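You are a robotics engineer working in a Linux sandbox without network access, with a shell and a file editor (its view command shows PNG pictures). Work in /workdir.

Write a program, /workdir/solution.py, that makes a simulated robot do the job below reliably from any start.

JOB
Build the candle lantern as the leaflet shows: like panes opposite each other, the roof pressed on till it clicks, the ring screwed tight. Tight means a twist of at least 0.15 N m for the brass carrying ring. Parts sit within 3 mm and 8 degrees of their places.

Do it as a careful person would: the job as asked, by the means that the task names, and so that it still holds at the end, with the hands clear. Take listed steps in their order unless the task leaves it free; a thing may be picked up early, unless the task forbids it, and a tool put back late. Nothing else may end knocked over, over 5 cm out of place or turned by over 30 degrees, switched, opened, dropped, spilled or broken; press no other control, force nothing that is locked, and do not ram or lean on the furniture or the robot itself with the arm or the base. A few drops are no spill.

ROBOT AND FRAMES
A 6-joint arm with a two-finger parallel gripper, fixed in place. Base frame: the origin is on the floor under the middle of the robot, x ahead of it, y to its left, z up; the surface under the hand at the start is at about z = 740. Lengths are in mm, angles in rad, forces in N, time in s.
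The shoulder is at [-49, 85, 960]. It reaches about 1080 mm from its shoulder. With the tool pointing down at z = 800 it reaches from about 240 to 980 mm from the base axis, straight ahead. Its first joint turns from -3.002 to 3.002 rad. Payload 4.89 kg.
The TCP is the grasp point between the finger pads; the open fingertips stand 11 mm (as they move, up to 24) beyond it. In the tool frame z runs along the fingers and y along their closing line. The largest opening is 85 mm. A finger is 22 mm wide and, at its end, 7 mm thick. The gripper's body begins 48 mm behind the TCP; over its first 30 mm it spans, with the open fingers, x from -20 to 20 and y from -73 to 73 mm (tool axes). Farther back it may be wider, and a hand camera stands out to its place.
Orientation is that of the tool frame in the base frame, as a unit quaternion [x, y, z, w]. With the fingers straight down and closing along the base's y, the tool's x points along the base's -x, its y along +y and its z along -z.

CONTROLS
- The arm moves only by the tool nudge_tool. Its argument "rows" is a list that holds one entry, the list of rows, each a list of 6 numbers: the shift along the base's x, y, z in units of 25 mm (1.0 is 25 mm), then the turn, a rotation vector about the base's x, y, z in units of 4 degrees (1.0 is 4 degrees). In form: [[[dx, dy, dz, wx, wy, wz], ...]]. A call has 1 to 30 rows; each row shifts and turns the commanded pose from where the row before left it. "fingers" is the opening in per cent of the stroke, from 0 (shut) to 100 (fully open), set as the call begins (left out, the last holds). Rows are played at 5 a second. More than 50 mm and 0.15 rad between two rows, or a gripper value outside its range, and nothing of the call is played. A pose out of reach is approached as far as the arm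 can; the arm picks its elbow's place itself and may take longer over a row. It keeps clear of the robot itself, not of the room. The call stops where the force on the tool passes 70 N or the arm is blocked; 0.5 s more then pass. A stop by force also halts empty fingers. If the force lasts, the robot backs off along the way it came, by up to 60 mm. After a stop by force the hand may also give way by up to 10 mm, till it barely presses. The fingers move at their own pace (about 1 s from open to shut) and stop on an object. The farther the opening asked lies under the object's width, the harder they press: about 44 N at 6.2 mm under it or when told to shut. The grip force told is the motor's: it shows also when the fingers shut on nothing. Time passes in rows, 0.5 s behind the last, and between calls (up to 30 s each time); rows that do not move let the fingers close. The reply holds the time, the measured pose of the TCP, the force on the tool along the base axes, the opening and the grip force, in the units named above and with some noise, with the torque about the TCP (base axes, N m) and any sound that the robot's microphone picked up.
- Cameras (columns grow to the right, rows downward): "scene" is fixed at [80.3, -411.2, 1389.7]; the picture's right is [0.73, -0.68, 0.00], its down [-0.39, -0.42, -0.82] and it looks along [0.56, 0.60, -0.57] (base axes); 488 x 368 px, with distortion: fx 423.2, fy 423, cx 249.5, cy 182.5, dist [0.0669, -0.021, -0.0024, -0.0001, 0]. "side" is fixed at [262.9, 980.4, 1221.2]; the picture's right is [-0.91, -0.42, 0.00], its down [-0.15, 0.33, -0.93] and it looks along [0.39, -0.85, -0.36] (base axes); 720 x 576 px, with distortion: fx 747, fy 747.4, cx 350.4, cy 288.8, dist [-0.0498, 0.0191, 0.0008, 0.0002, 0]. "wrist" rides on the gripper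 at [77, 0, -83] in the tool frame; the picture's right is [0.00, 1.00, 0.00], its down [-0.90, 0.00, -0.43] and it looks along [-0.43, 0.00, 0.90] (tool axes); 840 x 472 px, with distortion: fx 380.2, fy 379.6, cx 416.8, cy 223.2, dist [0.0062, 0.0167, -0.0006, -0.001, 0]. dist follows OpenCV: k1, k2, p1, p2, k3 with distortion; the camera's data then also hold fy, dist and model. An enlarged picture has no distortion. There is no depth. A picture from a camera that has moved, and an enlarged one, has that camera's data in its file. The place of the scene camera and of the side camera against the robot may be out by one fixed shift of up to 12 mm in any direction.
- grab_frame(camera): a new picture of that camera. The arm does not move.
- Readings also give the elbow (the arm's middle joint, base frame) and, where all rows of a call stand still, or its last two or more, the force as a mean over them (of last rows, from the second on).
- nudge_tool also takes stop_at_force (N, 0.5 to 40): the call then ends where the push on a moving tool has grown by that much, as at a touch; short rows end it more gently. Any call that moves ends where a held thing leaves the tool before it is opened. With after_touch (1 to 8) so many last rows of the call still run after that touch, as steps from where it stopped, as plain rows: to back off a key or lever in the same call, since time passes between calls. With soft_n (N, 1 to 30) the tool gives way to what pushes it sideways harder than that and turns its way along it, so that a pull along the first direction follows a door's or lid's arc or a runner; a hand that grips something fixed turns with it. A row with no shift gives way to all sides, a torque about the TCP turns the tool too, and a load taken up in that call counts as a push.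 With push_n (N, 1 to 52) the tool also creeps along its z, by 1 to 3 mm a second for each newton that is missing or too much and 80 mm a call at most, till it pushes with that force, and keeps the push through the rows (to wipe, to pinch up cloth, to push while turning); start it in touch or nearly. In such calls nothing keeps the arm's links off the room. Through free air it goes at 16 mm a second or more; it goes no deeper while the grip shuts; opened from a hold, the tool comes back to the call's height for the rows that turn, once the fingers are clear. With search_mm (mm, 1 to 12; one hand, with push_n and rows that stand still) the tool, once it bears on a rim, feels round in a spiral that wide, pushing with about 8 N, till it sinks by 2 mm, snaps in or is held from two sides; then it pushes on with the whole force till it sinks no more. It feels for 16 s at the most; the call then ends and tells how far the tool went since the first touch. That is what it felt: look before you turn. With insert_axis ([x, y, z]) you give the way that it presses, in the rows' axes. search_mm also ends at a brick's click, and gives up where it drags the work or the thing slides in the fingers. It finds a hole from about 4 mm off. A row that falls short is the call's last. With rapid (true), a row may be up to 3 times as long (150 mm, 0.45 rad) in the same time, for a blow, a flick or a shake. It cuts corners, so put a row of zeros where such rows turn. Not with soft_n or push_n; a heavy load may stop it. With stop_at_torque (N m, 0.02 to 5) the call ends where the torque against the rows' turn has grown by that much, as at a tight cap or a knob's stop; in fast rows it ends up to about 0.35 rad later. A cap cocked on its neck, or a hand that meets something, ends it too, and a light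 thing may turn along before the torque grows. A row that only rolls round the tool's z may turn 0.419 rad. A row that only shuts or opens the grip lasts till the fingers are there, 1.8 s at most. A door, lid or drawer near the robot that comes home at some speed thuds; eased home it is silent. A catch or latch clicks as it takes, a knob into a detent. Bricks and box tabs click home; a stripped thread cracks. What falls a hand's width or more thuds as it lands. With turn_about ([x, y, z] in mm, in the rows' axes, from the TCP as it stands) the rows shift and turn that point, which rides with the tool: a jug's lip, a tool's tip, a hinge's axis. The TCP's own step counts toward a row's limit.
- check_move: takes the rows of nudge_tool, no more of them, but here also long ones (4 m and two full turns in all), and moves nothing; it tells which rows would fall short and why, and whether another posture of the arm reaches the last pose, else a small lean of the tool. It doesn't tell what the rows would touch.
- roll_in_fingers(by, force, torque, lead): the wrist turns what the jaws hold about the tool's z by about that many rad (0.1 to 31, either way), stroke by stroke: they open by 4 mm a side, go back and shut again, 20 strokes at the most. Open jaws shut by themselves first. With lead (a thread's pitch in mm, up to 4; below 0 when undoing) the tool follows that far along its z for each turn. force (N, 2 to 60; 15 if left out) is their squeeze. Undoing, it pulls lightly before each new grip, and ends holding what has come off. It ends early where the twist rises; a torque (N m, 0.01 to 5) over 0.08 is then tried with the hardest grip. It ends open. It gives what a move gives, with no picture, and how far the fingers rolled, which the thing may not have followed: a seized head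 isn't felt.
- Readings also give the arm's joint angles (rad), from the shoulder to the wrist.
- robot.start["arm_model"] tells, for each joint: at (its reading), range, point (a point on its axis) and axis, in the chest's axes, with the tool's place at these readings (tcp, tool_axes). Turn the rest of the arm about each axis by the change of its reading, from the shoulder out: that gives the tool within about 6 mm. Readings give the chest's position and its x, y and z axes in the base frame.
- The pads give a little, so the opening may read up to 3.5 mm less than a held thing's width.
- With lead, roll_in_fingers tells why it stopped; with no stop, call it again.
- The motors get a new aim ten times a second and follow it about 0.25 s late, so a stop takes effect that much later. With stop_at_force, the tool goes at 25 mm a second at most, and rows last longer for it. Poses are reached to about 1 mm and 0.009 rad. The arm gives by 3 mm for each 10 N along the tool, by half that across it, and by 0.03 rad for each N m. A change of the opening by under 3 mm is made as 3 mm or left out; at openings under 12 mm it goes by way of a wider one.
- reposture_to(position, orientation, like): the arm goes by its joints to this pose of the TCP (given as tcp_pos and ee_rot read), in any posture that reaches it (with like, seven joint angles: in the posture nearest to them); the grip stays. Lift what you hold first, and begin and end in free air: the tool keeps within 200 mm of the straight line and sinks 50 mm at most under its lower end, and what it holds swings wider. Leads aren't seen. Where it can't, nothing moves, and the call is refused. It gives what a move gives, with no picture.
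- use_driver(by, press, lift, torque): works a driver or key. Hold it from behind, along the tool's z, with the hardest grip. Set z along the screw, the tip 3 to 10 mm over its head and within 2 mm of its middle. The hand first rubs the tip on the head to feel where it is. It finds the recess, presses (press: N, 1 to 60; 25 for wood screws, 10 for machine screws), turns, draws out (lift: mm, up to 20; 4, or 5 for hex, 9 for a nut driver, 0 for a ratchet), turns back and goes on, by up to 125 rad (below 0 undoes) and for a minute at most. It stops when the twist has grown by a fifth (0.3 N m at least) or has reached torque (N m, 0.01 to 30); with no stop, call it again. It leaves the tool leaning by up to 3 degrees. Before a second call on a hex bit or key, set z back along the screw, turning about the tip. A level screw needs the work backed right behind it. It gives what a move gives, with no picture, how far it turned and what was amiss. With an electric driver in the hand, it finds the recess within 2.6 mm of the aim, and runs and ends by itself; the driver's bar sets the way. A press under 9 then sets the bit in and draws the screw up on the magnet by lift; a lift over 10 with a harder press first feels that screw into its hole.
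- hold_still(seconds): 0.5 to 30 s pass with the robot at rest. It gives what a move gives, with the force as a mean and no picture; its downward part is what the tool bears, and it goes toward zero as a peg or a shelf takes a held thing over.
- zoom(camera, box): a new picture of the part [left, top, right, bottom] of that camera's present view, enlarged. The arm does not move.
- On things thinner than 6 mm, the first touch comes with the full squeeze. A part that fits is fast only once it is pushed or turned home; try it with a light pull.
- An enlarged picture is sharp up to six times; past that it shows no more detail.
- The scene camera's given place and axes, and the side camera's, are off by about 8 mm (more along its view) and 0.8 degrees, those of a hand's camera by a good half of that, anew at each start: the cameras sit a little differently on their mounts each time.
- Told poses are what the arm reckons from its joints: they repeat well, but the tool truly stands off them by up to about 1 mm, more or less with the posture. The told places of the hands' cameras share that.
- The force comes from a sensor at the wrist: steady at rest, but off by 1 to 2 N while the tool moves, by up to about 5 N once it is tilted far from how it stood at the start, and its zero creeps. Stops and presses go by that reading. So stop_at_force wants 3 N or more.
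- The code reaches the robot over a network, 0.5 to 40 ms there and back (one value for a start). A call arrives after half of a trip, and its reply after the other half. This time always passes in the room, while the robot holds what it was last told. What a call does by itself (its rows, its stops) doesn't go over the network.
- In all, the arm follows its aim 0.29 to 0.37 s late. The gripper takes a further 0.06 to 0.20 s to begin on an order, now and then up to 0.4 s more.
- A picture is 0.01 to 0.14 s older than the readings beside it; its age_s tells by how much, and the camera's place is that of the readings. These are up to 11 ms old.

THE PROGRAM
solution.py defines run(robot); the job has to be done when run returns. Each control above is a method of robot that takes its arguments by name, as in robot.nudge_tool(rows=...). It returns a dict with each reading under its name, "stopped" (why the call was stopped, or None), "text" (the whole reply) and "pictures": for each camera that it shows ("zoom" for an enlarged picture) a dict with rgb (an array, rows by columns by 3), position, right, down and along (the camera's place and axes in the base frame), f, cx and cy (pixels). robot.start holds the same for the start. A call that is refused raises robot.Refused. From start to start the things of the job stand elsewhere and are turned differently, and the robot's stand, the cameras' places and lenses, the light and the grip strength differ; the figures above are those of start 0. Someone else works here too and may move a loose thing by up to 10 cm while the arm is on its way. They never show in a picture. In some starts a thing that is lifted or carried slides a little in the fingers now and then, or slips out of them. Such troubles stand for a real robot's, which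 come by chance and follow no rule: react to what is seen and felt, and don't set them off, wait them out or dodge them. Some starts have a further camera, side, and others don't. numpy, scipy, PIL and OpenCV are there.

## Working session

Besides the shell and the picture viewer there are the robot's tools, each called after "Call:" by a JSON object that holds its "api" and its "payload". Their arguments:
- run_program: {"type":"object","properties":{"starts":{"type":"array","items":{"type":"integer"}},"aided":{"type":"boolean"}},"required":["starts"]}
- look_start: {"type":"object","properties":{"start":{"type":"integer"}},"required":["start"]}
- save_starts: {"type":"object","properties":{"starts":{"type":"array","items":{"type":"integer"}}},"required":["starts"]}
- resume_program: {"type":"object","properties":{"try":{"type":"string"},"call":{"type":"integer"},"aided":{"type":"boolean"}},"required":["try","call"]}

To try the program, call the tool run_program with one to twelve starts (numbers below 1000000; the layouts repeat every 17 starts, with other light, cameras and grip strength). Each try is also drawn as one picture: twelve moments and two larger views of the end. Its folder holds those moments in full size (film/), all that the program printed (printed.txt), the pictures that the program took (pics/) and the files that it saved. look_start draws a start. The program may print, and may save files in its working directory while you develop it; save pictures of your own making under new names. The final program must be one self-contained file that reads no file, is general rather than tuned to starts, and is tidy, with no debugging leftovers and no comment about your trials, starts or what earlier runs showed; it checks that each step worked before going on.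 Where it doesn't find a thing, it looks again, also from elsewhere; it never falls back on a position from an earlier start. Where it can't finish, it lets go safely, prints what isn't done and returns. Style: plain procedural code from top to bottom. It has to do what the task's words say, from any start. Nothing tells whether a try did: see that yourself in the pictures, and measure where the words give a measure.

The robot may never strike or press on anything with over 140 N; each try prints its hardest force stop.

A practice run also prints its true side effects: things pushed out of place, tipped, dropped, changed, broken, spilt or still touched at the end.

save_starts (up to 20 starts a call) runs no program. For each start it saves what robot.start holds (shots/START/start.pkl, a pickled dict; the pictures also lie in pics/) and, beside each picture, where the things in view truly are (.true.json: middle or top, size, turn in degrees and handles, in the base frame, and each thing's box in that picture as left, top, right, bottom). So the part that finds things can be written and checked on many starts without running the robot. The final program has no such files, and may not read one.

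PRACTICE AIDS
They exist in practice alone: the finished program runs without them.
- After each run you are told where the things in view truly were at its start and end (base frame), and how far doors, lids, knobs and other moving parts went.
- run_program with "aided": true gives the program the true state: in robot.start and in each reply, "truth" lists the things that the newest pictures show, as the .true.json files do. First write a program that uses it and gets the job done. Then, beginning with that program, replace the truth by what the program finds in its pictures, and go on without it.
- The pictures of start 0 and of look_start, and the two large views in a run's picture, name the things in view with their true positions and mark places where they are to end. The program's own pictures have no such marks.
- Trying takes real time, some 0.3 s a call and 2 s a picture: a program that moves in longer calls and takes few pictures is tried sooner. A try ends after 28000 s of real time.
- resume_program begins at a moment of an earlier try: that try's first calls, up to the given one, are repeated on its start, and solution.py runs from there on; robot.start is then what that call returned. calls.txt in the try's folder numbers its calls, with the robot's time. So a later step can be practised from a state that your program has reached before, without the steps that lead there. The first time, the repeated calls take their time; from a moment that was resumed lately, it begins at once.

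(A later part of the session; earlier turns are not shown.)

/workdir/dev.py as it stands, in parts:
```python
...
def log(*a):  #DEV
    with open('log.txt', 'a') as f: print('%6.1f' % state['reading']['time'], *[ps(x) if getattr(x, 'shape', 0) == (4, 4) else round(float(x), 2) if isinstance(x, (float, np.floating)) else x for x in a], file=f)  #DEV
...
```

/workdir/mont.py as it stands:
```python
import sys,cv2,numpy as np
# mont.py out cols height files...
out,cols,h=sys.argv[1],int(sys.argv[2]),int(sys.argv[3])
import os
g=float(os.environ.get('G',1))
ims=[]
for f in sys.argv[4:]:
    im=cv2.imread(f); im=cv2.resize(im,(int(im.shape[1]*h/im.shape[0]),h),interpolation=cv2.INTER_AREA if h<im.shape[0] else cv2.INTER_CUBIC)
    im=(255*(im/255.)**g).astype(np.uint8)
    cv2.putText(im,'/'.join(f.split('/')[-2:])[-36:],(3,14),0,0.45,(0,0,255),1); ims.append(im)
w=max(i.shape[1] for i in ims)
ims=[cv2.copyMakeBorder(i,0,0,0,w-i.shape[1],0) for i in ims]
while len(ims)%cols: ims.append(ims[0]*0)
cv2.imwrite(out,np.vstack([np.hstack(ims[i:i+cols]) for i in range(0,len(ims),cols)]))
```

Call:
{"api": "run_program", "payload": {"starts": [3,5,9,10,12,13,14,15,16], "aided": true}}

```text
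start 3: the program ran to its end; ended at 990 s after 591 calls; force stops 0; side effects: none; picture: runs/016_start3/film.png
truly, at the start (base frame, mm): cast lantern frame middle [706.0, 419.0, 801.0], turned -2.0 degrees; brass candle cup middle [582.0, 118.0, 760.0], turned 152.0 degrees; beeswax candle middle [654.0, 19.0, 768.0], turned -85.0 degrees; amber glass pane middle [589.0, 551.0, 800.0], turned -22.0 degrees; green glass pane middle [619.0, 625.0, 800.0], turned -22.0 degrees; amber glass pane middle [604.0, 588.0, 800.0], turned -22.0 degrees; green glass pane middle [635.0, 662.0, 800.0], turned -22.0 degrees; chimney cowl middle [563.0, 284.0, 747.0], turned -173.0 degrees; copper lantern roof middle [575.0, -87.0, 780.0], turned 110.0 degrees; brass carrying ring middle [536.0, 359.0, 747.0], turned -34.0 degrees; slotted pane rack middle [612.0, 606.0, 752.0], turned -22.0 degrees
truly, at the end (base frame, mm): cast lantern frame middle [706.0, 419.0, 801.0], turned -2.0 degrees; brass candle cup middle [706.0, 419.0, 774.0], turned 153.0 degrees; beeswax candle middle [706.0, 419.0, 806.0], turned -73.0 degrees; amber glass pane middle [704.0, 372.0, 806.0], turned -2.0 degrees; green glass pane middle [752.0, 418.0, 806.0], turned 88.0 degrees; amber glass pane middle [707.0, 466.0, 806.0], turned -2.0 degrees; green glass pane middle [658.0, 420.0, 806.0], turned 88.0 degrees; chimney cowl middle [350.0, -334.0, 804.0], turned 18.0 degrees; copper lantern roof middle [351.0, -334.0, 780.0], turned -109.0 degrees; brass carrying ring middle [351.0, -334.0, 835.0], turned -164.0 degrees
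Setback: the ring slipped out of the fingers.
Stopped: the ring is not to be seen. Not fitted: ring.

start 5: the program ran to its end; ended at 931 s after 557 calls; force stops 0; side effects: none; picture: runs/016_start5/film.png
truly, at the start (base frame, mm): cast lantern frame middle [613.0, 278.0, 801.0], turned -72.0 degrees; brass candle cup middle [720.0, 80.0, 760.0], turned -34.0 degrees; beeswax candle middle [433.0, 287.0, 768.0], turned 65.0 degrees; amber glass pane middle [804.0, 454.0, 800.0], turned 8.0 degrees; green glass pane middle [793.0, 534.0, 800.0], turned 8.0 degrees; amber glass pane middle [799.0, 494.0, 800.0], turned 8.0 degrees; green glass pane middle [787.0, 573.0, 800.0], turned 8.0 degrees; chimney cowl middle [527.0, 119.0, 747.0], turned -42.0 degrees; copper lantern roof middle [664.0, -49.0, 780.0], turned -82.0 degrees; brass carrying ring middle [600.0, 491.0, 747.0], turned 140.0 degrees
truly, at the end (base frame, mm): cast lantern frame middle [613.0, 278.0, 801.0], turned -71.0 degrees; brass candle cup middle [614.0, 278.0, 774.0], turned -14.0 degrees; beeswax candle middle [614.0, 278.0, 806.0], turned 69.0 degrees; amber glass pane middle [599.0, 322.0, 806.0], turned 18.0 degrees; green glass pane middle [568.0, 263.0, 806.0], turned -71.0 degrees; amber glass pane middle [628.0, 233.0, 806.0], turned 19.0 degrees; green glass pane middle [658.0, 293.0, 806.0], turned -71.0 degrees; chimney cowl middle [348.0, -297.0, 805.0], turned -176.0 degrees; copper lantern roof middle [348.0, -297.0, 780.0], turned 137.0 degrees; brass carrying ring middle [348.0, -297.0, 835.0], turned 55.0 degrees
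Setback: the ring slipped out of the fingers.
Stopped: the ring is not to be seen. Not fitted: ring.

start 9: the program ran to its end; ended at 1026 s after 620 calls; force stops 0; side effects: lantern roof on the floor; lantern cowl on the floor; lantern ring on the floor; picture: runs/016_start9/film.png
truly, at the start (base frame, mm): cast lantern frame middle [599.0, 339.0, 801.0], turned 169.0 degrees; brass candle cup middle [531.0, 181.0, 760.0], turned 49.0 degrees; beeswax candle middle [817.0, 327.0, 768.0], turned -26.0 degrees; amber glass pane middle [629.0, 447.0, 800.0], turned -5.0 degrees; green glass pane middle [636.0, 526.0, 800.0], turned -5.0 degrees; amber glass pane middle [632.0, 487.0, 800.0], turned -5.0 degrees; green glass pane middle [639.0, 566.0, 800.0], turned -5.0 degrees; chimney cowl middle [759.0, -6.0, 747.0], turned -129.0 degrees; copper lantern roof middle [665.0, 140.0, 780.0], turned 161.0 degrees; brass carrying ring middle [771.0, 383.0, 747.0], turned -10.0 degrees
truly, at the end (base frame, mm): cast lantern frame middle [599.0, 339.0, 801.0], turned 169.0 degrees; brass candle cup middle [599.0, 339.0, 774.0], turned 34.0 degrees; beeswax candle middle [599.0, 338.0, 806.0], turned -50.0 degrees; amber glass pane middle [553.0, 347.0, 806.0], turned 79.0 degrees; green glass pane middle [589.0, 293.0, 806.0], turned -11.0 degrees; amber glass pane middle [645.0, 330.0, 806.0], turned 79.0 degrees; green glass pane middle [608.0, 385.0, 806.0], turned -11.0 degrees; chimney cowl middle [334.0, -633.0, 38.0], turned 126.0 degrees; copper lantern roof middle [354.0, -632.0, 51.0], turned -135.0 degrees; brass carrying ring middle [309.0, -634.0, 21.0], turned -15.0 degrees
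Setback: the ring slipped out of the fingers.
Setback: the ring slipped out of the fingers.
Setback: the ring slipped out of the fingers.
Stopped: the ring is not to be seen. Not fitted: ring.

start 10: the program ran to its end; ended at 996 s after 596 calls; force stops 0; side effects: none; picture: runs/016_start10/film.png
truly, at the start (base frame, mm): cast lantern frame middle [769.0, 306.0, 801.0], turned 134.0 degrees; brass candle cup middle [473.0, 383.0, 760.0], turned -144.0 degrees; beeswax candle middle [643.0, 239.0, 768.0], turned 71.0 degrees; amber glass pane middle [620.0, 480.0, 800.0], turned -13.0 degrees; green glass pane middle [639.0, 558.0, 800.0], turned -13.0 degrees; amber glass pane middle [629.0, 519.0, 800.0], turned -13.0 degrees; green glass pane middle [648.0, 597.0, 800.0], turned -13.0 degrees; chimney cowl middle [542.0, -18.0, 747.0], turned -131.0 degrees; copper lantern roof middle [790.0, 93.0, 780.0], turned 63.0 degrees; brass carrying ring middle [860.0, 476.0, 747.0], turned 107.0 degrees
truly, at the end (base frame, mm): cast lantern frame middle [769.0, 306.0, 801.0], turned 134.0 degrees; brass candle cup middle [769.0, 306.0, 774.0], turned -132.0 degrees; beeswax candle middle [769.0, 307.0, 806.0], turned 100.0 degrees; amber glass pane middle [736.0, 340.0, 806.0], turned 44.0 degrees; green glass pane middle [734.0, 274.0, 806.0], turned -47.0 degrees; amber glass pane middle [800.0, 272.0, 806.0], turned 44.0 degrees; green glass pane middle [802.0, 339.0, 806.0], turned -47.0 degrees; chimney cowl middle [518.0, -171.0, 805.0], turned 126.0 degrees; copper lantern roof middle [517.0, -172.0, 780.0], turned -23.0 degrees; brass carrying ring middle [517.0, -172.0, 835.0], turned -136.0 degrees
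Setback: the cowl is no longer where it was.
Setback: the cowl slipped out of the fingers.
Setback: the ring slipped out of the fingers.
Stopped: the ring is not to be seen. Not fitted: ring.

start 12: the program ran to its end; ended at 740 s after 503 calls; force stops 0; side effects: none; picture: runs/016_start12/film.png
truly, at the start (base frame, mm): cast lantern frame middle [493.0, 405.0, 801.0], turned 153.0 degrees; brass candle cup middle [680.0, 191.0, 760.0], turned -56.0 degrees; beeswax candle middle [681.0, 270.0, 768.0], turned -179.0 degrees; amber glass pane middle [691.0, 385.0, 800.0], turned -5.0 degrees; green glass pane middle [699.0, 465.0, 800.0], turned -5.0 degrees; amber glass pane middle [695.0, 425.0, 800.0], turned -5.0 degrees; green glass pane middle [702.0, 505.0, 800.0], turned -5.0 degrees; chimney cowl middle [534.0, -172.0, 747.0], turned 126.0 degrees; copper lantern roof middle [617.0, 42.0, 780.0], turned -156.0 degrees; brass carrying ring middle [597.0, 179.0, 747.0], turned 121.0 degrees; slotted pane rack middle [697.0, 445.0, 752.0], turned -5.0 degrees
truly, at the end (base frame, mm): cast lantern frame middle [493.0, 405.0, 801.0], turned 153.0 degrees; brass candle cup middle [493.0, 406.0, 774.0], turned -23.0 degrees; beeswax candle middle [494.0, 406.0, 806.0], turned 164.0 degrees; amber glass pane middle [536.0, 384.0, 806.0], turned 63.0 degrees; green glass pane middle [515.0, 448.0, 806.0], turned -27.0 degrees; amber glass pane middle [452.0, 426.0, 806.0], turned 63.0 degrees; green glass pane middle [472.0, 363.0, 806.0], turned -27.0 degrees; chimney cowl middle [493.0, 406.0, 919.0], turned -140.0 degrees; copper lantern roof middle [493.0, 405.0, 894.0], turned -117.0 degrees; brass carrying ring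 middle [675.0, 54.0, 757.0], turned 126.0 degrees
Setback: the roof slipped out of the fingers.
Setback: the ring slipped out of the fingers.
Stopped: the ring is not to be seen. Not fitted: ring.

start 13: the program ran to its end; ended at 959 s after 592 calls; force stops 0; side effects: none; picture: runs/016_start13/film.png
truly, at the start (base frame, mm): cast lantern frame middle [618.0, 107.0, 801.0], turned 88.0 degrees; brass candle cup middle [645.0, 340.0, 760.0], turned 155.0 degrees; beeswax candle middle [735.0, 243.0, 768.0], turned 58.0 degrees; amber glass pane middle [790.0, 370.0, 800.0], turned 16.0 degrees; green glass pane middle [767.0, 447.0, 800.0], turned 16.0 degrees; amber glass pane middle [779.0, 409.0, 800.0], turned 16.0 degrees; green glass pane middle [756.0, 485.0, 800.0], turned 16.0 degrees; chimney cowl middle [581.0, -41.0, 747.0], turned 93.0 degrees; copper lantern roof middle [800.0, -85.0, 780.0], turned -25.0 degrees; brass carrying ring middle [541.0, 340.0, 747.0], turned -64.0 degrees
truly, at the end (base frame, mm): cast lantern frame middle [618.0, 107.0, 801.0], turned 88.0 degrees; brass candle cup middle [618.0, 107.0, 774.0], turned 140.0 degrees; beeswax candle middle [618.0, 107.0, 806.0], turned 40.0 degrees; amber glass pane middle [617.0, 59.0, 806.0], turned -2.0 degrees; green glass pane middle [665.0, 106.0, 806.0], turned -92.0 degrees; amber glass pane middle [620.0, 154.0, 806.0], turned -2.0 degrees; green glass pane middle [571.0, 108.0, 806.0], turned -92.0 degrees; chimney cowl middle [346.0, -212.0, 805.0], turned -87.0 degrees; copper lantern roof middle [347.0, -212.0, 780.0], turned -135.0 degrees; brass carrying ring middle [347.0, -212.0, 835.0], turned -129.0 degrees
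Setback: the second amber pane slipped out of the fingers.
Setback: the ring slipped out of the fingers.
Stopped: the ring is not to be seen. Not fitted: ring.

start 14: the program ran to its end; ended at 1122 s after 707 calls; force stops 0; side effects: lantern roof on the floor; lantern cowl on the floor; lantern ring on the floor; picture: runs/016_start14/film.png
truly, at the start (base frame, mm): cast lantern frame middle [602.0, 279.0, 801.0], turned 162.0 degrees; brass candle cup middle [548.0, -101.0, 760.0], turned 65.0 degrees; beeswax candle middle [537.0, -13.0, 768.0], turned -116.0 degrees; amber glass pane middle [616.0, 403.0, 800.0], turned 4.0 degrees; green glass pane middle [611.0, 483.0, 800.0], turned 4.0 degrees; amber glass pane middle [614.0, 443.0, 800.0], turned 4.0 degrees; green glass pane middle [608.0, 523.0, 800.0], turned 4.0 degrees; chimney cowl middle [660.0, -109.0, 747.0], turned 92.0 degrees; copper lantern roof middle [732.0, 31.0, 780.0], turned -164.0 degrees; brass carrying ring middle [751.0, 244.0, 747.0], turned -110.0 degrees; slotted pane rack middle [612.0, 463.0, 752.0], turned 4.0 degrees
truly, at the end (base frame, mm): cast lantern frame middle [602.0, 279.0, 801.0], turned 162.0 degrees; brass candle cup middle [602.0, 280.0, 774.0], turned 79.0 degrees; beeswax candle middle [603.0, 279.0, 806.0], turned 167.0 degrees; amber glass pane middle [557.0, 294.0, 806.0], turned 72.0 degrees; green glass pane middle [587.0, 235.0, 806.0], turned -18.0 degrees; amber glass pane middle [647.0, 265.0, 806.0], turned 72.0 degrees; green glass pane middle [617.0, 324.0, 806.0], turned -18.0 degrees; chimney cowl middle [79.0, -388.0, 29.0], turned -151.0 degrees; copper lantern roof middle [68.0, -370.0, 41.0], turned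 121.0 degrees; brass carrying ring middle [93.0, -412.0, 17.0], turned 47.0 degrees
Setback: the candle is no longer where it was.
Setback: the candle is no longer where it was.
Setback: the cowl slipped out of the fingers.
Setback: the ring slipped out of the fingers.
Stopped: the ring is not to be seen. Not fitted: ring.

start 15: the program ran to its end; ended at 881 s after 561 calls; force stops 0; side effects: none; picture: runs/016_start15/film.png
truly, at the start (base frame, mm): cast lantern frame middle [484.0, 106.0, 801.0], turned 153.0 degrees; brass candle cup middle [724.0, 231.0, 760.0], turned 13.0 degrees; beeswax candle middle [814.0, -24.0, 768.0], turned -133.0 degrees; amber glass pane middle [782.0, 429.0, 800.0], turned 17.0 degrees; green glass pane middle [758.0, 505.0, 800.0], turned 17.0 degrees; amber glass pane middle [770.0, 467.0, 800.0], turned 17.0 degrees; green glass pane middle [746.0, 544.0, 800.0], turned 17.0 degrees; chimney cowl middle [675.0, -2.0, 747.0], turned -16.0 degrees; copper lantern roof middle [589.0, 344.0, 780.0], turned 92.0 degrees; brass carrying ring middle [515.0, 490.0, 747.0], turned 66.0 degrees
truly, at the end (base frame, mm): cast lantern frame middle [484.0, 106.0, 801.0], turned 154.0 degrees; brass candle cup middle [484.0, 106.0, 774.0], turned -14.0 degrees; beeswax candle middle [485.0, 106.0, 806.0], turned -145.0 degrees; amber glass pane middle [442.0, 126.0, 806.0], turned 64.0 degrees; green glass pane middle [463.0, 64.0, 806.0], turned -26.0 degrees; amber glass pane middle [525.0, 85.0, 806.0], turned 63.0 degrees; green glass pane middle [505.0, 148.0, 806.0], turned -26.0 degrees; chimney cowl middle [351.0, -342.0, 805.0], turned 155.0 degrees; copper lantern roof middle [351.0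, -342.0, 780.0], turned -114.0 degrees; brass carrying ring middle [351.0, -342.0, 835.0], turned 2.0 degrees
Setback: the ring slipped out of the fingers.
Stopped: the ring is not to be seen. Not fitted: ring.

start 16: the program ran to its end; ended at 906 s after 572 calls; force stops 0; side effects: none; picture: runs/016_start16/film.png
truly, at the start (base frame, mm): cast lantern frame middle [697.0, 266.0, 801.0], turned -153.0 degrees; brass candle cup middle [627.0, -7.0, 760.0], turned -169.0 degrees; beeswax candle middle [431.0, 211.0, 768.0], turned 14.0 degrees; amber glass pane middle [654.0, 450.0, 800.0], turned -2.0 degrees; green glass pane middle [657.0, 530.0, 800.0], turned -2.0 degrees; amber glass pane middle [656.0, 490.0, 800.0], turned -2.0 degrees; green glass pane middle [658.0, 570.0, 800.0], turned -2.0 degrees; chimney cowl middle [550.0, 291.0, 747.0], turned -29.0 degrees; copper lantern roof middle [501.0, 60.0, 780.0], turned 87.0 degrees; brass carrying ring middle [379.0, 561.0, 747.0], turned -120.0 degrees
truly, at the end (base frame, mm): cast lantern frame middle [697.0, 266.0, 801.0], turned -153.0 degrees; brass candle cup middle [697.0, 265.0, 774.0], turned -127.0 degrees; beeswax candle middle [697.0, 266.0, 806.0], turned 27.0 degrees; amber glass pane middle [719.0, 224.0, 806.0], turned 27.0 degrees; green glass pane middle [738.0, 288.0, 806.0], turned -63.0 degrees; amber glass pane middle [675.0, 307.0, 806.0], turned 27.0 degrees; green glass pane middle [655.0, 245.0, 806.0], turned -63.0 degrees; chimney cowl middle [350.0, -338.0, 805.0], turned -162.0 degrees; copper lantern roof middle [350.0, -338.0, 780.0], turned -49.0 degrees; brass carrying ring middle [350.0, -338.0, 835.0], turned -154.0 degrees
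Setback: the ring slipped out of the fingers.
Stopped: the ring is not to be seen. Not fitted: ring.
```

```bash
cd /workdir && for s in 3 5 12; do echo == $s; awk '/down ring/{p=1} p' runs/016_start$s/log.txt | grep -v settle | awk '{print} /SETBACK/{n=1} n{n++} n>4{exit}' | cut -c1-220 | tail -14; done; grep -h -A1 "bottom" runs/016_*/log.txt | grep -v '^--' | paste - - | awk '{print $(NF-1), $3, $4, $5}' | sort -n | head -12
```

```text
== 3
 899.7   turn 159.03 -0.46 [704.7 418.1 965.5] yaw 87.2 tilt 179.8 [0.4, 0.6, -0.4] 38.0
 900.6    !! [704.7, 418.1, 965.5] 38.0 [0.0, -0.1, -0.4] ['stopped in row 2: the torque grew by the amount asked; the commanded pose is now the measured one']
 900.6   turn 158.39 -0.48 [704.7 418.1 965.5] yaw 86.6 tilt 179.8 [0.0, -0.1, -0.4] 38.0
 901.5    !! [704.7, 418.2, 965.4] 37.6 [0.4, 0.4, -0.4] ['stopped in row 2: the torque grew by the amount asked; the commanded pose is now the measured one']
 901.5   turn 157.32 -0.54 [704.7 418.2 965.4] yaw 85.5 tilt 179.8 [0.4, 0.4, -0.4] 37.6
 902.3    !! [704.7, 418.2, 965.4] 37.6 [0.0, 0.2, -0.6] ['stopped in row 2: the torque grew by the amount asked; the commanded pose is now the measured one']
 902.3   turn 156.27 -0.43 [704.7 418.2 965.4] yaw 84.5 tilt 179.8 [0.0, 0.2, -0.6] 37.6
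 903.2    !! [704.7, 418.2, 965.4] 36.8 [0.5, -0.1, -0.6] ['stopped in row 2: the torque grew by the amount asked; the commanded pose is now the measured one']
 903.2   turn 154.89 -0.34 [704.7 418.2 965.4] yaw 83.1 tilt 179.8 [0.5, -0.1, -0.6] 36.8
 906.8    !! [704.5, 418.8, 965.5] 6.3 [0.5, -0.1, -1.1] ['stopped in row 11: the torque grew by the amount asked; the commanded pose is now the measured one']
 906.8 SETBACK the ring slipped out of the fingers
 908.7    !! [704.6, 418.9, 1005.6] 6.3 [0.7, 0.1, -3.3] ['heard: pop']
 909.8 examine ring [704.8 419.  740. ] yaw 26.0 tilt 0.1 [0.0] d106
 965.1 examine ring [1067.2  174.1  740. ] yaw 45.0 tilt 0.0 [0.0] d124
== 5
 842.5   turn 159.05 -0.45 [612.9 276.6 966.1] yaw 87.2 tilt 179.5 [-0.4, -0.5, -0.5] 38.0
 843.4    !! [612.9, 276.5, 966.0] 38.0 [-0.2, -0.3, 0.1] ['stopped in row 2: the torque grew by the amount asked; the commanded pose is now the measured one']
 843.4   turn 158.09 -0.49 [612.9 276.5 966. ] yaw 86.3 tilt 179.5 [-0.2, -0.3, 0.1] 38.0
 844.3    !! [613.0, 276.4, 965.9] 38.0 [-0.7, -0.1, -0.6] ['stopped in row 2: the torque grew by the amount asked; the commanded pose is now the measured one']
 844.3   turn 157.18 -0.53 [613.  276.4 965.9] yaw 85.4 tilt 179.5 [-0.7, -0.1, -0.6] 38.0
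 845.2    !! [613.0, 276.6, 965.9] 37.6 [0.5, -0.1, -0.4] ['stopped in row 2: the torque grew by the amount asked; the commanded pose is now the measured one']
 845.2   turn 155.46 -0.53 [613.  276.6 965.9] yaw 83.7 tilt 179.5 [0.5, -0.1, -0.4] 37.6
 846.1    !! [613.0, 276.6, 965.9] 37.3 [0.6, 0.3, -0.4] ['stopped in row 2: the torque grew by the amount asked; the commanded pose is now the measured one']
 846.1   turn 154.57 -0.43 [613.  276.6 965.9] yaw 82.8 tilt 179.5 [0.6, 0.3, -0.4] 37.3
 849.8    !! [611.9, 277.2, 965.7] 6.3 [-0.4, 0.5, -0.2] ['stopped in row 12: the torque grew by the amount asked; the commanded pose is now the measured one']
 849.8 SETBACK the ring slipped out of the fingers
 851.7    !! [612.3, 277.0, 1005.8] 6.3 [0.1, 0.0, -3.4] ['heard: pop']
 853.0 examine ring [612.  277.4 740. ] yaw 25.8 tilt 0.2 [0.0] d106
 931.1    !! [349.7, -345.0, 1159.9] 85.1 [-0.1, 0.1, -0.7] ['heard: thud']
== 12
0.68 cup 107.5 lantern
0.71 second green pane
0.73 second amber pane
0.74 second amber pane
0.76 second green pane
0.77 second green pane
0.78 candle 204.2 lantern
0.79 second amber pane
0.8 second amber pane
0.81 first amber pane
0.81 first green pane
0.81 second amber pane
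```

```bash
cd /workdir && awk '/down ring/{p=1} p' runs/016_start3/log.txt | grep -E "turn" | cut -c1-120 | head -22; grep -h "turn " runs/016_*/log.txt | wc -l; for s in 5 9 10 13 14 15 16; do grep "turn " runs/016_start$s/log.txt | awk '{printf "%s ", $4}' | cut -c1-150; echo; done; awk '/examine ring/{p=1} p' runs/016_start12/log.txt | cut -c1-200 | head -40
```

```text
 634.4   turn 0.71 0.01 [704.7 419.6 971.7] yaw -71.8 tilt 179.3 [0.2, -0.9, 3.1] 37.2
 653.8   turn 0.03 0.01 [704.6 419.7 971.4] yaw -71.9 tilt 179.9 [1.1, -0.3, 3.4] 37.2
 679.3   turn 0.18 0.03 [704.9 419.8 971. ] yaw -72.3 tilt 179.6 [-0.8, 2.5, -0.2] 37.2
 699.1   turn -0.19 0.03 [704.8 419.4 970.3] yaw -71.7 tilt 179.8 [2.6, 4.6, -0.6] 37.2
 717.7   turn 0.04 0.02 [705.3 419.7 970. ] yaw -71.9 tilt 179.9 [0.6, 3.3, -0.5] 37.2
 739.7   turn -0.0 0.0 [704.7 419.  969.5] yaw -72.2 tilt 179.8 [2.4, 4.6, -0.6] 37.2
 758.2   turn -0.28 0.01 [704.9 419.  968.5] yaw -71.8 tilt 179.8 [1.9, 4.7, -0.5] 37.2
 781.7   turn -0.32 0.02 [704.8 419.9 968.6] yaw -71.9 tilt 179.9 [0.6, 2.8, -0.4] 37.2
 800.1   turn -0.05 0.0 [704.8 419.5 968.3] yaw -72.0 tilt 179.9 [-0.5, 2.5, -0.7] 37.2
 822.5   turn -0.04 0.04 [704.8 420.  967.5] yaw -71.7 tilt 179.7 [-0.1, 2.6, -0.7] 37.2
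 848.2   turn -0.47 0.03 [704.6 419.7 967.8] yaw -72.2 tilt 179.7 [3.2, 4.3, -0.9] 37.2
 867.0   turn 5.84 -0.17 [704.8 419.8 966.7] yaw -65.8 tilt 179.8 [0.7, 0.5, 0.0] 37.2
 867.9   turn 5.27 -0.17 [704.8 419.8 966.7] yaw -66.3 tilt 179.8 [0.9, 0.1, -0.2] 37.2
 868.8   turn 4.44 -0.22 [704.8 419.8 966.7] yaw -67.2 tilt 179.8 [0.7, 0.0, -0.4] 37.2
 869.6   turn 3.62 -0.22 [704.8 419.8 966.7] yaw -68.0 tilt 179.8 [0.7, 0.0, -0.3] 37.2
 870.5   turn 3.11 -0.23 [704.8 419.8 966.7] yaw -68.5 tilt 179.8 [0.6, 0.3, -0.6] 37.2
 871.4   turn 2.38 -0.23 [704.8 419.8 966.7] yaw -69.2 tilt 179.8 [0.6, 0.1, -0.8] 37.2
 882.3   turn 179.19 -0.26 [704.9 418.4 966.3] yaw 107.4 tilt 179.6 [0.9, 0.2, -0.3] 37.6
 883.1   turn 178.38 -0.28 [704.9 418.4 966.3] yaw 106.6 tilt 179.7 [1.1, 0.4, -0.5] 37.6
 884.0   turn 177.04 -0.3 [704.9 418.4 966.3] yaw 105.3 tilt 179.8 [0.7, -0.1, -0.2] 37.6
 884.9   turn 176.56 -0.34 [704.9 418.4 966.3] yaw 104.8 tilt 179.8 [0.4, 0.2, -0.1] 37.6
 885.7   turn 175.9 -0.33 [704.9 418.4 966.3] yaw 104.1 tilt 179.8 [0.4, -0.2, 0.2] 37.6
346
0.01 0.02 0.01 0.01 0.0 0.02 0.02 0.0 0.0 -0.01 0.02 -0.15 -0.17 -0.17 -0.19 -0.21 -0.24 -0.24 -0.26 -0.27 -0.32 -0.31 -0.35 -0.36 -0.4 -0.43 -0.48 -0

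0.02 0.02 0.01 0.01 0.02 0.01 0.02 -0.05 0.01 -0.01 -0.03 -0.18 -0.19 -0.19 -0.22 -0.24 -0.23 -0.27 -0.28 -0.3 -0.34 -0.36 -0.38 -0.4 -0.45 -0.48 -0.5

0.02 0.02 0.02 0.02 0.02 0.01 0.01 0.02 0.02 0.02 -0.01 -0.17 -0.18 -0.2 -0.24 -0.25 -0.27 -0.28 -0.31 -0.32 -0.34 -0.37 -0.38 -0.41 -0.44 -0.45 -0.5 

0.03 0.01 0.02 0.04 -0.02 -0.01 0.0 0.02 -0.02 0.01 -0.02 -0.13 -0.15 -0.18 -0.2 -0.22 -0.23 -0.23 -0.25 -0.28 -0.29 -0.33 -0.34 -0.37 -0.4 -0.44 -0.4

0.03 0.02 0.0 -0.01 0.01 0.02 0.01 0.02 0.04 0.02 0.03 -0.14 -0.17 -0.16 -0.2 -0.21 -0.22 -0.24 -0.23 -0.25 -0.27 -0.28 -0.31 -0.33 -0.34 -0.37 -0.4 -

0.01 0.01 0.01 -0.01 0.0 0.01 0.01 0.02 -0.01 -0.02 0.02 -0.17 -0.16 -0.21 -0.22 -0.24 -0.26 -0.28 -0.3 -0.31 -0.32 -0.36 -0.36 -0.4 -0.41 -0.46 -0.49

0.02 0.02 0.03 0.02 0.03 0.02 0.0 0.02 0.02 0.02 0.03 -0.16 -0.17 -0.19 -0.21 -0.21 -0.23 -0.24 -0.25 -0.26 -0.28 -0.3 -0.32 -0.34 -0.37 -0.39 -0.41 -

 534.5 examine ring [577.4 167.2 750.5] yaw 31.0 tilt 99.4 [0.96, 0.96] d100
 534.5 spot [601.6 181.7 740. ] yaw 31.0 tilt 0.0 [601.6 181.7 740. ] yaw 31.0 tilt 0.0
 545.5   there ring [0.  0.1 0. ] 0.99 d102
 550.5    settle 2 [-0.3  0.1 -0.4] [-0.  -0.2 -0.1]
 550.5   there ring [0.1 0.  0.1] 0.99 d103
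 552.2   shut 37.5 [12.6  0.3 40.1] yaw 0.1 tilt 134.8 [-1.2, -2.1, 0.1]
 566.6    settle 6 [-0.4  0.1 -0.1] [ 0.  -0.5  0. ]
 571.7   set down [602.3 181.5 740.2] yaw 30.9 tilt 0.3 0.25
 581.6 examine ring [601.9 181.6 740.2] yaw 31.0 tilt 0.3 [0.85, 0.86] d104
 581.6 grip ring [601.9 181.6 781.1] yaw 31.0 tilt 180.0 92.03 0
 586.4   there ring [ 0.2 -0.1  0.1] 0.97 d105
 593.0    settle 3 [-0.2 -0.2 -0.1] [0.1 0.  0.1]
 593.0   there ring [-0.1  0.1  0.2] 0.96 d106
 594.7   shut 37.2 [ 0.1  0.1 41.2] yaw -0.1 tilt 179.7 [-0.8, -0.9, -0.8]
 598.5    !! [601.1, 181.8, 999.8] 2.8 [-0.6, -0.7, -1.4] ['heard: thud', 'stopped in row 9: the held thing left the tool; the commanded pose is now the measured one']
 598.5 SETBACK the ring slipped out of the fingers
 602.0 examine ring [600.9 181.7 740. ] yaw 31.0 tilt 0.1 [0.0] d107
 606.5 examine ring [670.9  61.1 740. ] yaw 24.5 tilt 0.0 [0.44, 0.44] d109
 614.2 examine ring [670.9  61.3 740. ] yaw 24.8 tilt 0.0 [0.44, 0.43] d111
 621.9 examine ring [670.7  61.4 740. ] yaw 24.6 tilt 0.0 [0.46, 0.44] d113
 629.7 examine ring [668.7  59.5 740. ] yaw 43.4 tilt 0.0 [0.42, 0.43] d115
 635.4 examine ring [670.7  60.9 740. ] yaw 25.1 tilt 0.0 [0.42, 0.43] d117
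 641.3 examine ring [670.7  61.2 740. ] yaw 24.7 tilt 0.0 [0.49, 0.19] d119
 646.8 examine ring [673.7  53.1 740. ] yaw 38.5 tilt 0.0 [0.41, 0.47] d121
 651.7 examine ring [670.8  61.3 740. ] yaw 24.7 tilt 0.0 [0.45, 0.45] d123
 681.5 examine ring [671.7  62.  740. ] yaw 23.1 tilt 0.0 [0.48, 0.49] d132
 689.0 examine ring [671.7  61.9 740. ] yaw 23.3 tilt 0.0 [0.5, 0.49] d134
 696.2 examine ring [670.5  61.2 740. ] yaw 24.7 tilt 0.0 [0.45, 0.38] d136
 713.5 examine ring [670.6  61.5 740. ] yaw 24.9 tilt 0.0 [0.45, 0.46] d142
 720.8 examine ring [670.7  61.2 740. ] yaw 24.7 tilt 0.0 [0.44, 0.43] d144
 728.3 examine ring [670.6  61.2 740. ] yaw 25.1 tilt 0.0 [0.43, 0.43] d146
```

```bash
cd /workdir && grep -h -E "stroke 1[01]|tighten" runs/015_start7/log.txt runs/014_start1/log.txt | cut -c1-160; grep -n "moment" dev.py dev_v1.py | cut -c1-200; grep -c "" runs/016_start9/log.txt; awk '/down ring/{p=1} p' runs/016_start9/log.txt | grep -v settle | cut -c1-200 | head -8
```

```text
 803.1   stroke 10 [570.8 220.  967.1] yaw -76.8 tilt 179.7 [-3.3, -0.8, 0.1] [-0.09, 0.01, 0.03] 37.2
 828.1   stroke 11 [570.2 220.7 967.5] yaw -71.0 tilt 179.3 [-0.1, 1.0, 0.0] [-0.02, 0.03, -0.17] 37.2
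 829.4   tighten [570.2 220.7 967.5] yaw -72.8 tilt 179.3 [0.8, -0.5, 0.5] [0.08, 0.1, 0.2]
 830.7   tighten [570.2 220.8 967.5] yaw -75.9 tilt 179.3 [0.6, 0.4, -0.3] [-0.07, 0.06, 0.18]
 832.0   tighten [570.2 220.8 967.5] yaw -78.8 tilt 179.3 [0.2, 0.7, 0.1] [-0.14, 0.02, 0.34]
 771.6   stroke 10 [784.4 224.5 966.7] yaw -87.4 tilt 179.7 [-1.6, -0.5, -0.3] [0.14, -0.19, 0.04] 37.3
 793.2   stroke 11 [784.3 224.6 966.6] yaw -80.2 tilt 179.7 [-0.1, -0.6, -0.4] [0.1, -0.05, -0.12] 37.3
 794.5   tighten [784.3 224.6 966.6] yaw -82.5 tilt 179.6 [0.9, -0.6, 0.0] [0.06, 0.09, 0.24]
 795.7   tighten [784.3 224.6 966.6] yaw -85.4 tilt 179.7 [-0.1, -1.3, -0.7] [0.16, -0.05, 0.3]
 796.9   tighten [784.3 224.6 966.6] yaw -88.6 tilt 179.6 [-0.3, -1.0, -0.2] [0.11, -0.08, 0.35]
dev.py:262:    extra = [l[:110] for l in reading['text'].split('\n') if l.split(':')[0] not in ('time','tcp_pos','ee_rot','ft_force','moment','opening','grip_force','joint angles','elbow','chest posit
dev.py:534:        moments = cv2.moments(mask.view(np.uint8), True)
dev.py:535:        if moments["m00"] < 1:
dev.py:537:        centre = on_level(view, (moments["m10"] / moments["m00"], moments["m01"] / moments["m00"]), centre[2])
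dev.py:539:    in_view = ((pixels > 0) & (pixels < mask.shape[::-1])).all(1).mean() * moments["m00"] / np.count_nonzero(whole)
dev.py:541:    return overlap * np.sqrt(in_view), pose, np.count_nonzero(blob) / moments["m00"]
dev.py:1001:        rest, felt = end - roll(tool()), state["reading"]["moment"][2] - unloaded
dev.py:1019:    state["unloaded twist"] = state["reading"]["moment"][2]
dev_v1.py:251:    extra = [l[:110] for l in reading['text'].split('\n') if l.split(':')[0] not in ('time','tcp_pos','ee_rot','ft_force','moment','opening','grip_force','joint angles','elbow','chest po
dev_v1.py:521:        moments = cv2.moments(mask.view(np.uint8), True)
dev_v1.py:522:        if moments["m00"] < 1:
dev_v1.py:524:        centre = on_level(view, (moments["m10"] / moments["m00"], moments["m01"] / moments["m00"]), centre[2])
dev_v1.py:526:    in_view = ((pixels > 0) & (pixels < mask.shape[::-1])).all(1).mean() * moments["m00"] / np.count_nonzero(whole)
dev_v1.py:528:    return overlap * np.sqrt(in_view), pose, np.count_nonzero(blob) / moments["m00"]
dev_v1.py:965:        log('  stroke', stroke, tool(), state['reading']['ft_force'], state['reading']['moment'], state['reading']['opening'])  #DEV
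dev_v1.py:978:        log('  tighten', tool(), state['reading']['ft_force'], state['reading']['moment'])  #DEV
dev_v1.py:979:        if state["reading"]["moment"][2] > 0.3:
303
 656.9   down ring (0, 0) True -0.31 [0.3, 1.2, 0.9]
 656.9   bottom ring
 656.9   lantern [-0.1  0.1  0.8] yaw -0.0 tilt 0.0 0.99 d115
 663.5   turn -0.25 0.02 [598.3 338.7 977.6] yaw -71.2 tilt 179.3 [0.6, 1.9, 3.8] 37.5
 680.4   shut 37.2 [-0.6  0.4 41.1] yaw -0.1 tilt 179.7 [1.1, 1.1, 0.9]
 687.0   turn 0.04 0.02 [598.4 339.4 971.6] yaw -71.3 tilt 179.9 [0.6, 0.6, 3.7] 37.2
 699.0   shut 37.2 [ 0.3 -0.  41.2] yaw 0.2 tilt 179.8 [0.5, 1.0, 0.6]
 709.2   turn 0.22 0.01 [598.6 338.5 970.8] yaw -71.0 tilt 179.7 [-0.5, 4.3, 0.8] 37.2
```

```bash
cd /workdir && rm -f v/a.png; python3 mont.py v/a.png 3 330 runs/016_start12/d109* runs/016_start12/d115* runs/016_start12/d121*
```

```text
(no output)
```

View /workdir/v/a.png

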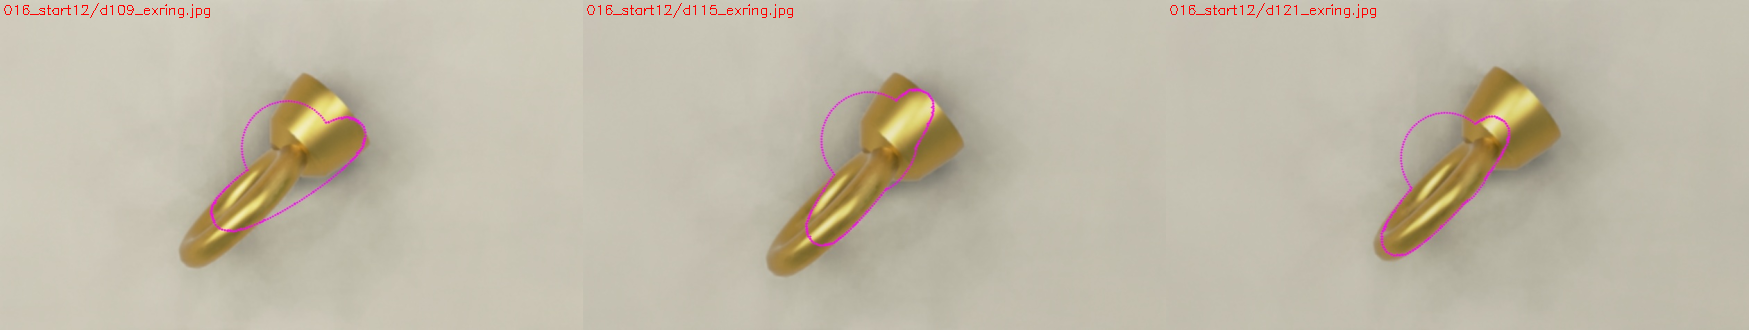

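```bash
cd /workdir && cat > sl.py <<'EOF'
import sys,re,glob
for pat in sys.argv[1:]:
  for f in sorted(glob.glob('runs/%s*/log.txt'%pat)):
    L=open(f).read().split('\n')
    for i,l in enumerate(L):
        if '  shut' in l: ts=float(l.split()[0]); tl=re.search(r'tilt (\S+)',l).group(1)
        if 'SETBACK' in l and 'slipped' in l:
            p=[x for x in L[i-3:i] if '!!' in x]
            if not p or 'torque' in p[-1]: continue
            p=[x for x in p if 'left' in x or 'thud' in x] or p
            nx=[x for x in L[i+1:i+12] if 'examine' in x and max(map(float,re.search(r'tilt \S+ \[(.*?)\]',x).group(1).split(',')))>.6]
            print(f.split('/')[1], l.split('the ')[1].split(' slipped')[0], 'grip',tl,'dt %.1f'%(float(p[0].split()[0])-ts), re.search(r'\[.*?\] \S+',p[0]).group(0), re.findall(r'row \d+',p[0]), '->', re.search(r'\[.*tilt \S+',nx[0]).group(0) if nx else None)
EOF
python3 sl.py 014 015 016
```

```text
014_start4 cup grip 179.6 dt 3.2 [724.7, 343.3, 922.5] 0.0 ['row 5'] -> [723.3 374.7 767.6] yaw 85.9 tilt 109.0
014_start6 cup grip 179.8 dt 3.3 [777.4, 294.9, 931.5] 0.0 ['row 6'] -> [787.8 318.1 755.7] yaw 111.4 tilt 77.0
015_start11 cup grip 179.6 dt 2.9 [871.6, 279.8, 896.0] 0.0 ['row 4'] -> [870.3 309.7 767.6] yaw 93.0 tilt 109.0
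015_start4 first green pane grip 179.5 dt 1.7 [690.1, 636.5, 886.3] 0.0 ['row 5'] -> [693.9 616.4 740. ] yaw -167.9 tilt 0.0
015_start6 ring grip 134.8 dt 1.5 [528.6, 448.4, 801.8] 3.5 ['row 6'] -> [506.1 423.8 750.5] yaw 52.6 tilt 99.4
015_start8 ring grip 135.5 dt 4.0 [620.1, 599.1, 802.4] 0.0 ['row 9'] -> [601.1 609.8 750.5] yaw -22.8 tilt 99.4
016_start10 cowl grip 45.2 dt 1.6 [595.8, 62.7, 798.2] 37.9 ['row 6'] -> [589.6  62.1 740. ] yaw 0.1 tilt 0.0
016_start12 roof grip 179.8 dt 3.3 [618.1, 42.2, 943.7] 3.1 ['row 6'] -> [617.3  39.8 740. ] yaw 25.6 tilt 0.0
016_start12 ring grip 179.7 dt 3.8 [601.1, 181.8, 999.8] 2.8 ['row 9'] -> None
016_start13 second amber pane grip 179.8 dt 1.8 [790.7, 371.2, 885.8] 0.0 ['row 5'] -> [773.  429.3 740. ] yaw -163.5 tilt 0.0
016_start14 cowl grip 179.6 dt 1.6 [660.5, -108.8, 792.1] 34.3 ['row 5'] -> [ 660.8 -108.8  740. ] yaw -0.8 tilt 0.0
016_start9 ring grip 80.7 dt 4.6 [769.6, 377.6, 1064.7] 2.5 ['row 12'] -> [773.4 517.6 750.5] yaw -130.9 tilt 99.4
016_start9 ring grip 135.2 dt 1.4 [439.5, 429.4, 800.9] 0.0 ['row 5'] -> [439.3 467.  750.5] yaw -87.8 tilt 99.4
```

```bash
cd /workdir && grep -h -E "examine (cowl|candle|cup)" runs/01[456]_*/log.txt | awk '{print $3}' | sort | uniq -c; for p in cowl candle cup; do grep -h -E "examine $p" runs/016_*/log.txt | sed -E 's/.*examine (\w+).* (tilt.*\]).*/\1 \2/' | tr '\n' ';'; echo; done; grep -A14 -m1 "examine cowl" runs/016_start10/log.txt | cut -c1-180;  grep -A16 -m1 "examine candle" runs/016_start14/log.txt | cut -c1-180
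```

```text
     23 candle
     18 cowl
     32 cup
cowl tilt 0.0 [0.97, 0.95, 0.08];cowl tilt 180.0 [0.87, 0.23, 0.21, 0.85, 0.0];cowl tilt 0.0 [1.0, 0.57, 0.42];cowl tilt 0.0 [1.0, 0.66, 1.0];cowl tilt 0.0 [1.0, 1.0, 1.0];cowl tilt 0.0 [1.0, 1.0, 1.0];cowl tilt 0.0 [1.0, 0.54, 1.0];cowl tilt 0.0 [1.0, 1.0, 1.0];cowl tilt 0.0 [1.0, 1.0, 1.0];cowl tilt 0.0 [1.0, 1.0, 1.0];cowl tilt 0.0 [1.0, 1.0, 1.0];cowl tilt 0.0 [1.0, 1.0, 1.0];
candle tilt 0.0 [1.0, 1.0, 0.1, 0.1, 1.0];candle tilt 180.0 [0.99, 0.99, 0.09, 0.1, 0.99];candle tilt 0.0 [1.0, 1.0, 1.0];candle tilt 0.0 [0.98, 0.99, 0.1, 0.13, 1.0];candle tilt 180.0 [0.99, 0.99, 0.1, 0.1, 0.99];candle tilt 179.4 [0.98, 0.98, 0.09, 0.09, 0.99];candle tilt 179.4 [0.98, 0.99, 0.11, 0.09, 1.0];candle tilt 180.0 [0.98, 0.98, 0.1, 0.1, 0.98];candle tilt 180.0 [0.98, 0.98, 0.1, 0.1, 0.98];candle tilt 0.0 [0.99, 0.99, 0.1, 0.1, 0.99];candle tilt 0.0 [1.0, 1.0, 0.09, 0.09, 1.0];candle tilt 0.0 [1.0, 1.0, 0.1, 0.11, 1.0];candle tilt 0.0 [1.0, 1.0, 0.11, 0.11, 0.2];candle tilt 0.0 [1.0, 1.0, 0.1, 0.1, 1.0];candle tilt 0.0 [1.0, 1.0, 0.16];
cup tilt 0.0 [0.78, 1.0, 0.24, 0.25, 0.24, 1.0];cup tilt 0.0 [0.77, 1.0, 0.25, 0.26, 0.22, 0.26];cup tilt 0.0 [1.0, 0.91, 0.27, 0.26, 0.23, 0.86];cup tilt 0.0 [1.0, 0.81, 0.25, 0.24, 0.22, 1.0];cup tilt 0.0 [1.0, 0.86, 0.23, 0.26, 0.21, 0.87];cup tilt 0.0 [0.71, 1.0, 0.25, 0.28, 0.24, 0.24];cup tilt 0.0 [0.95, 1.0, 0.25, 0.27, 0.24, 0.95];cup tilt 0.0 [0.98, 1.0, 0.23, 0.23, 0.23, 0.14];cup tilt 0.0 [0.84, 1.0, 0.25, 0.24, 0.24, 0.82];
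 409.2 examine cowl [542.  -18.1 740. ] yaw -0.4 tilt 0.0 [0.97, 0.95, 0.08] d084
 409.2 grip cowl [542.  -18.1 761.8] yaw -15.4 tilt 180.0 198.83 0
 414.8   there cowl [-0.  0.  0.] 0.0 d086
 414.8 SETBACK the cowl is no longer where it was
 418.0 examine cowl [589.6  62.3 753. ] yaw 0.3 tilt 180.0 [0.87, 0.23, 0.21, 0.85, 0.0] d087
 418.0 spot [589.6  62.3 740. ] yaw 0.3 tilt 0.0 [589.6  62.3 740. ] yaw 0.3 tilt 0.0
 428.6   there cowl [-4.4  0.6  2.4] 1.0 d089
 433.1    settle 2 [-0.3  0.   0.3] [0.2 0.2 0.1]
 433.1   there cowl [-3.3 -0.   3.5] 1.0 d090
 434.8   shut 51.9 [-6.9 -0.  16.7] yaw -0.2 tilt 45.2 [2.2, -0.1, -1.0]
 436.4    !! [595.8, 62.7, 798.2] 37.9 [2.1, 0.0, -1.7] ['stopped in row 6: the held thing left the tool; the commanded pose is now the measured one']
 441.6 SETBACK the cowl slipped out of the fingers
 444.5 examine cowl [589.6  62.1 740. ] yaw 0.1 tilt 0.0 [1.0, 0.57, 0.42] d091
 444.5 grip cowl [589.6  62.1 761.8] yaw -14.9 tilt 180.0 120.97 0
 450.2   there cowl [ 0.1 -0.  -0.1] 0.9 d093
 113.8 examine candle [536.8 -12.9 796. ] yaw 2.1 tilt 180.0 [0.99, 0.99, 0.1, 0.1, 0.99] d026
 113.8 spot [536.8 -12.9 740. ] yaw 2.1 tilt 0.0 [500.   0. 740.] yaw -17.9 tilt 0.0
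 119.7   there candle [ 1.  -0.1  0.1] 0.84 d028
 131.2    settle 7 [-0.6 -0.2 -0.2] [-0.2  0.3 -0.1]
 131.2   there candle [1.4 0.1 0.1] 0.51 d029
 132.9   shut 21.6 [  2.2   0.1 -15.5] yaw 0.3 tilt 0.4 [-0.1, 0.2, -0.2]
 140.4    settle 3 [-0.3  0.2  0.1] [-0.  -0.2 -0.2]
 145.3   set down [498.6   0.9 796.6] yaw -17.7 tilt 179.4 0.96
 151.3 examine candle [500.8  -0.  796.6] yaw -16.0 tilt 179.4 [0.98, 0.98, 0.09, 0.09, 0.99] d030
 151.3 spot [501.1  -0.1 740. ] yaw -16.0 tilt 0.0 [501.1  -0.1 740. ] yaw -16.0 tilt 0.0
 160.5   there candle [-1.1 -0.1 -1.7] 0.83 d031
 167.7    settle 2 [-0.  -0.2  0.2] [-0.1 -0.3 -0.1]
 167.7   there candle [-1.  -0.2 -1.6] 0.43 d032
 174.1 SETBACK the candle is no longer where it was
 177.2 examine candle [500.9  -0.1 796.6] yaw -16.1 tilt 179.4 [0.98, 0.99, 0.11, 0.09, 1.0] d033
 177.2 spot [501.2  -0.1 740. ] yaw -16.1 tilt 0.0 [501.2  -0.1 740. ] yaw -16.1 tilt 0.0
 187.0   there candle [-1.1  0.1 -1.8] 0.83 d035
```

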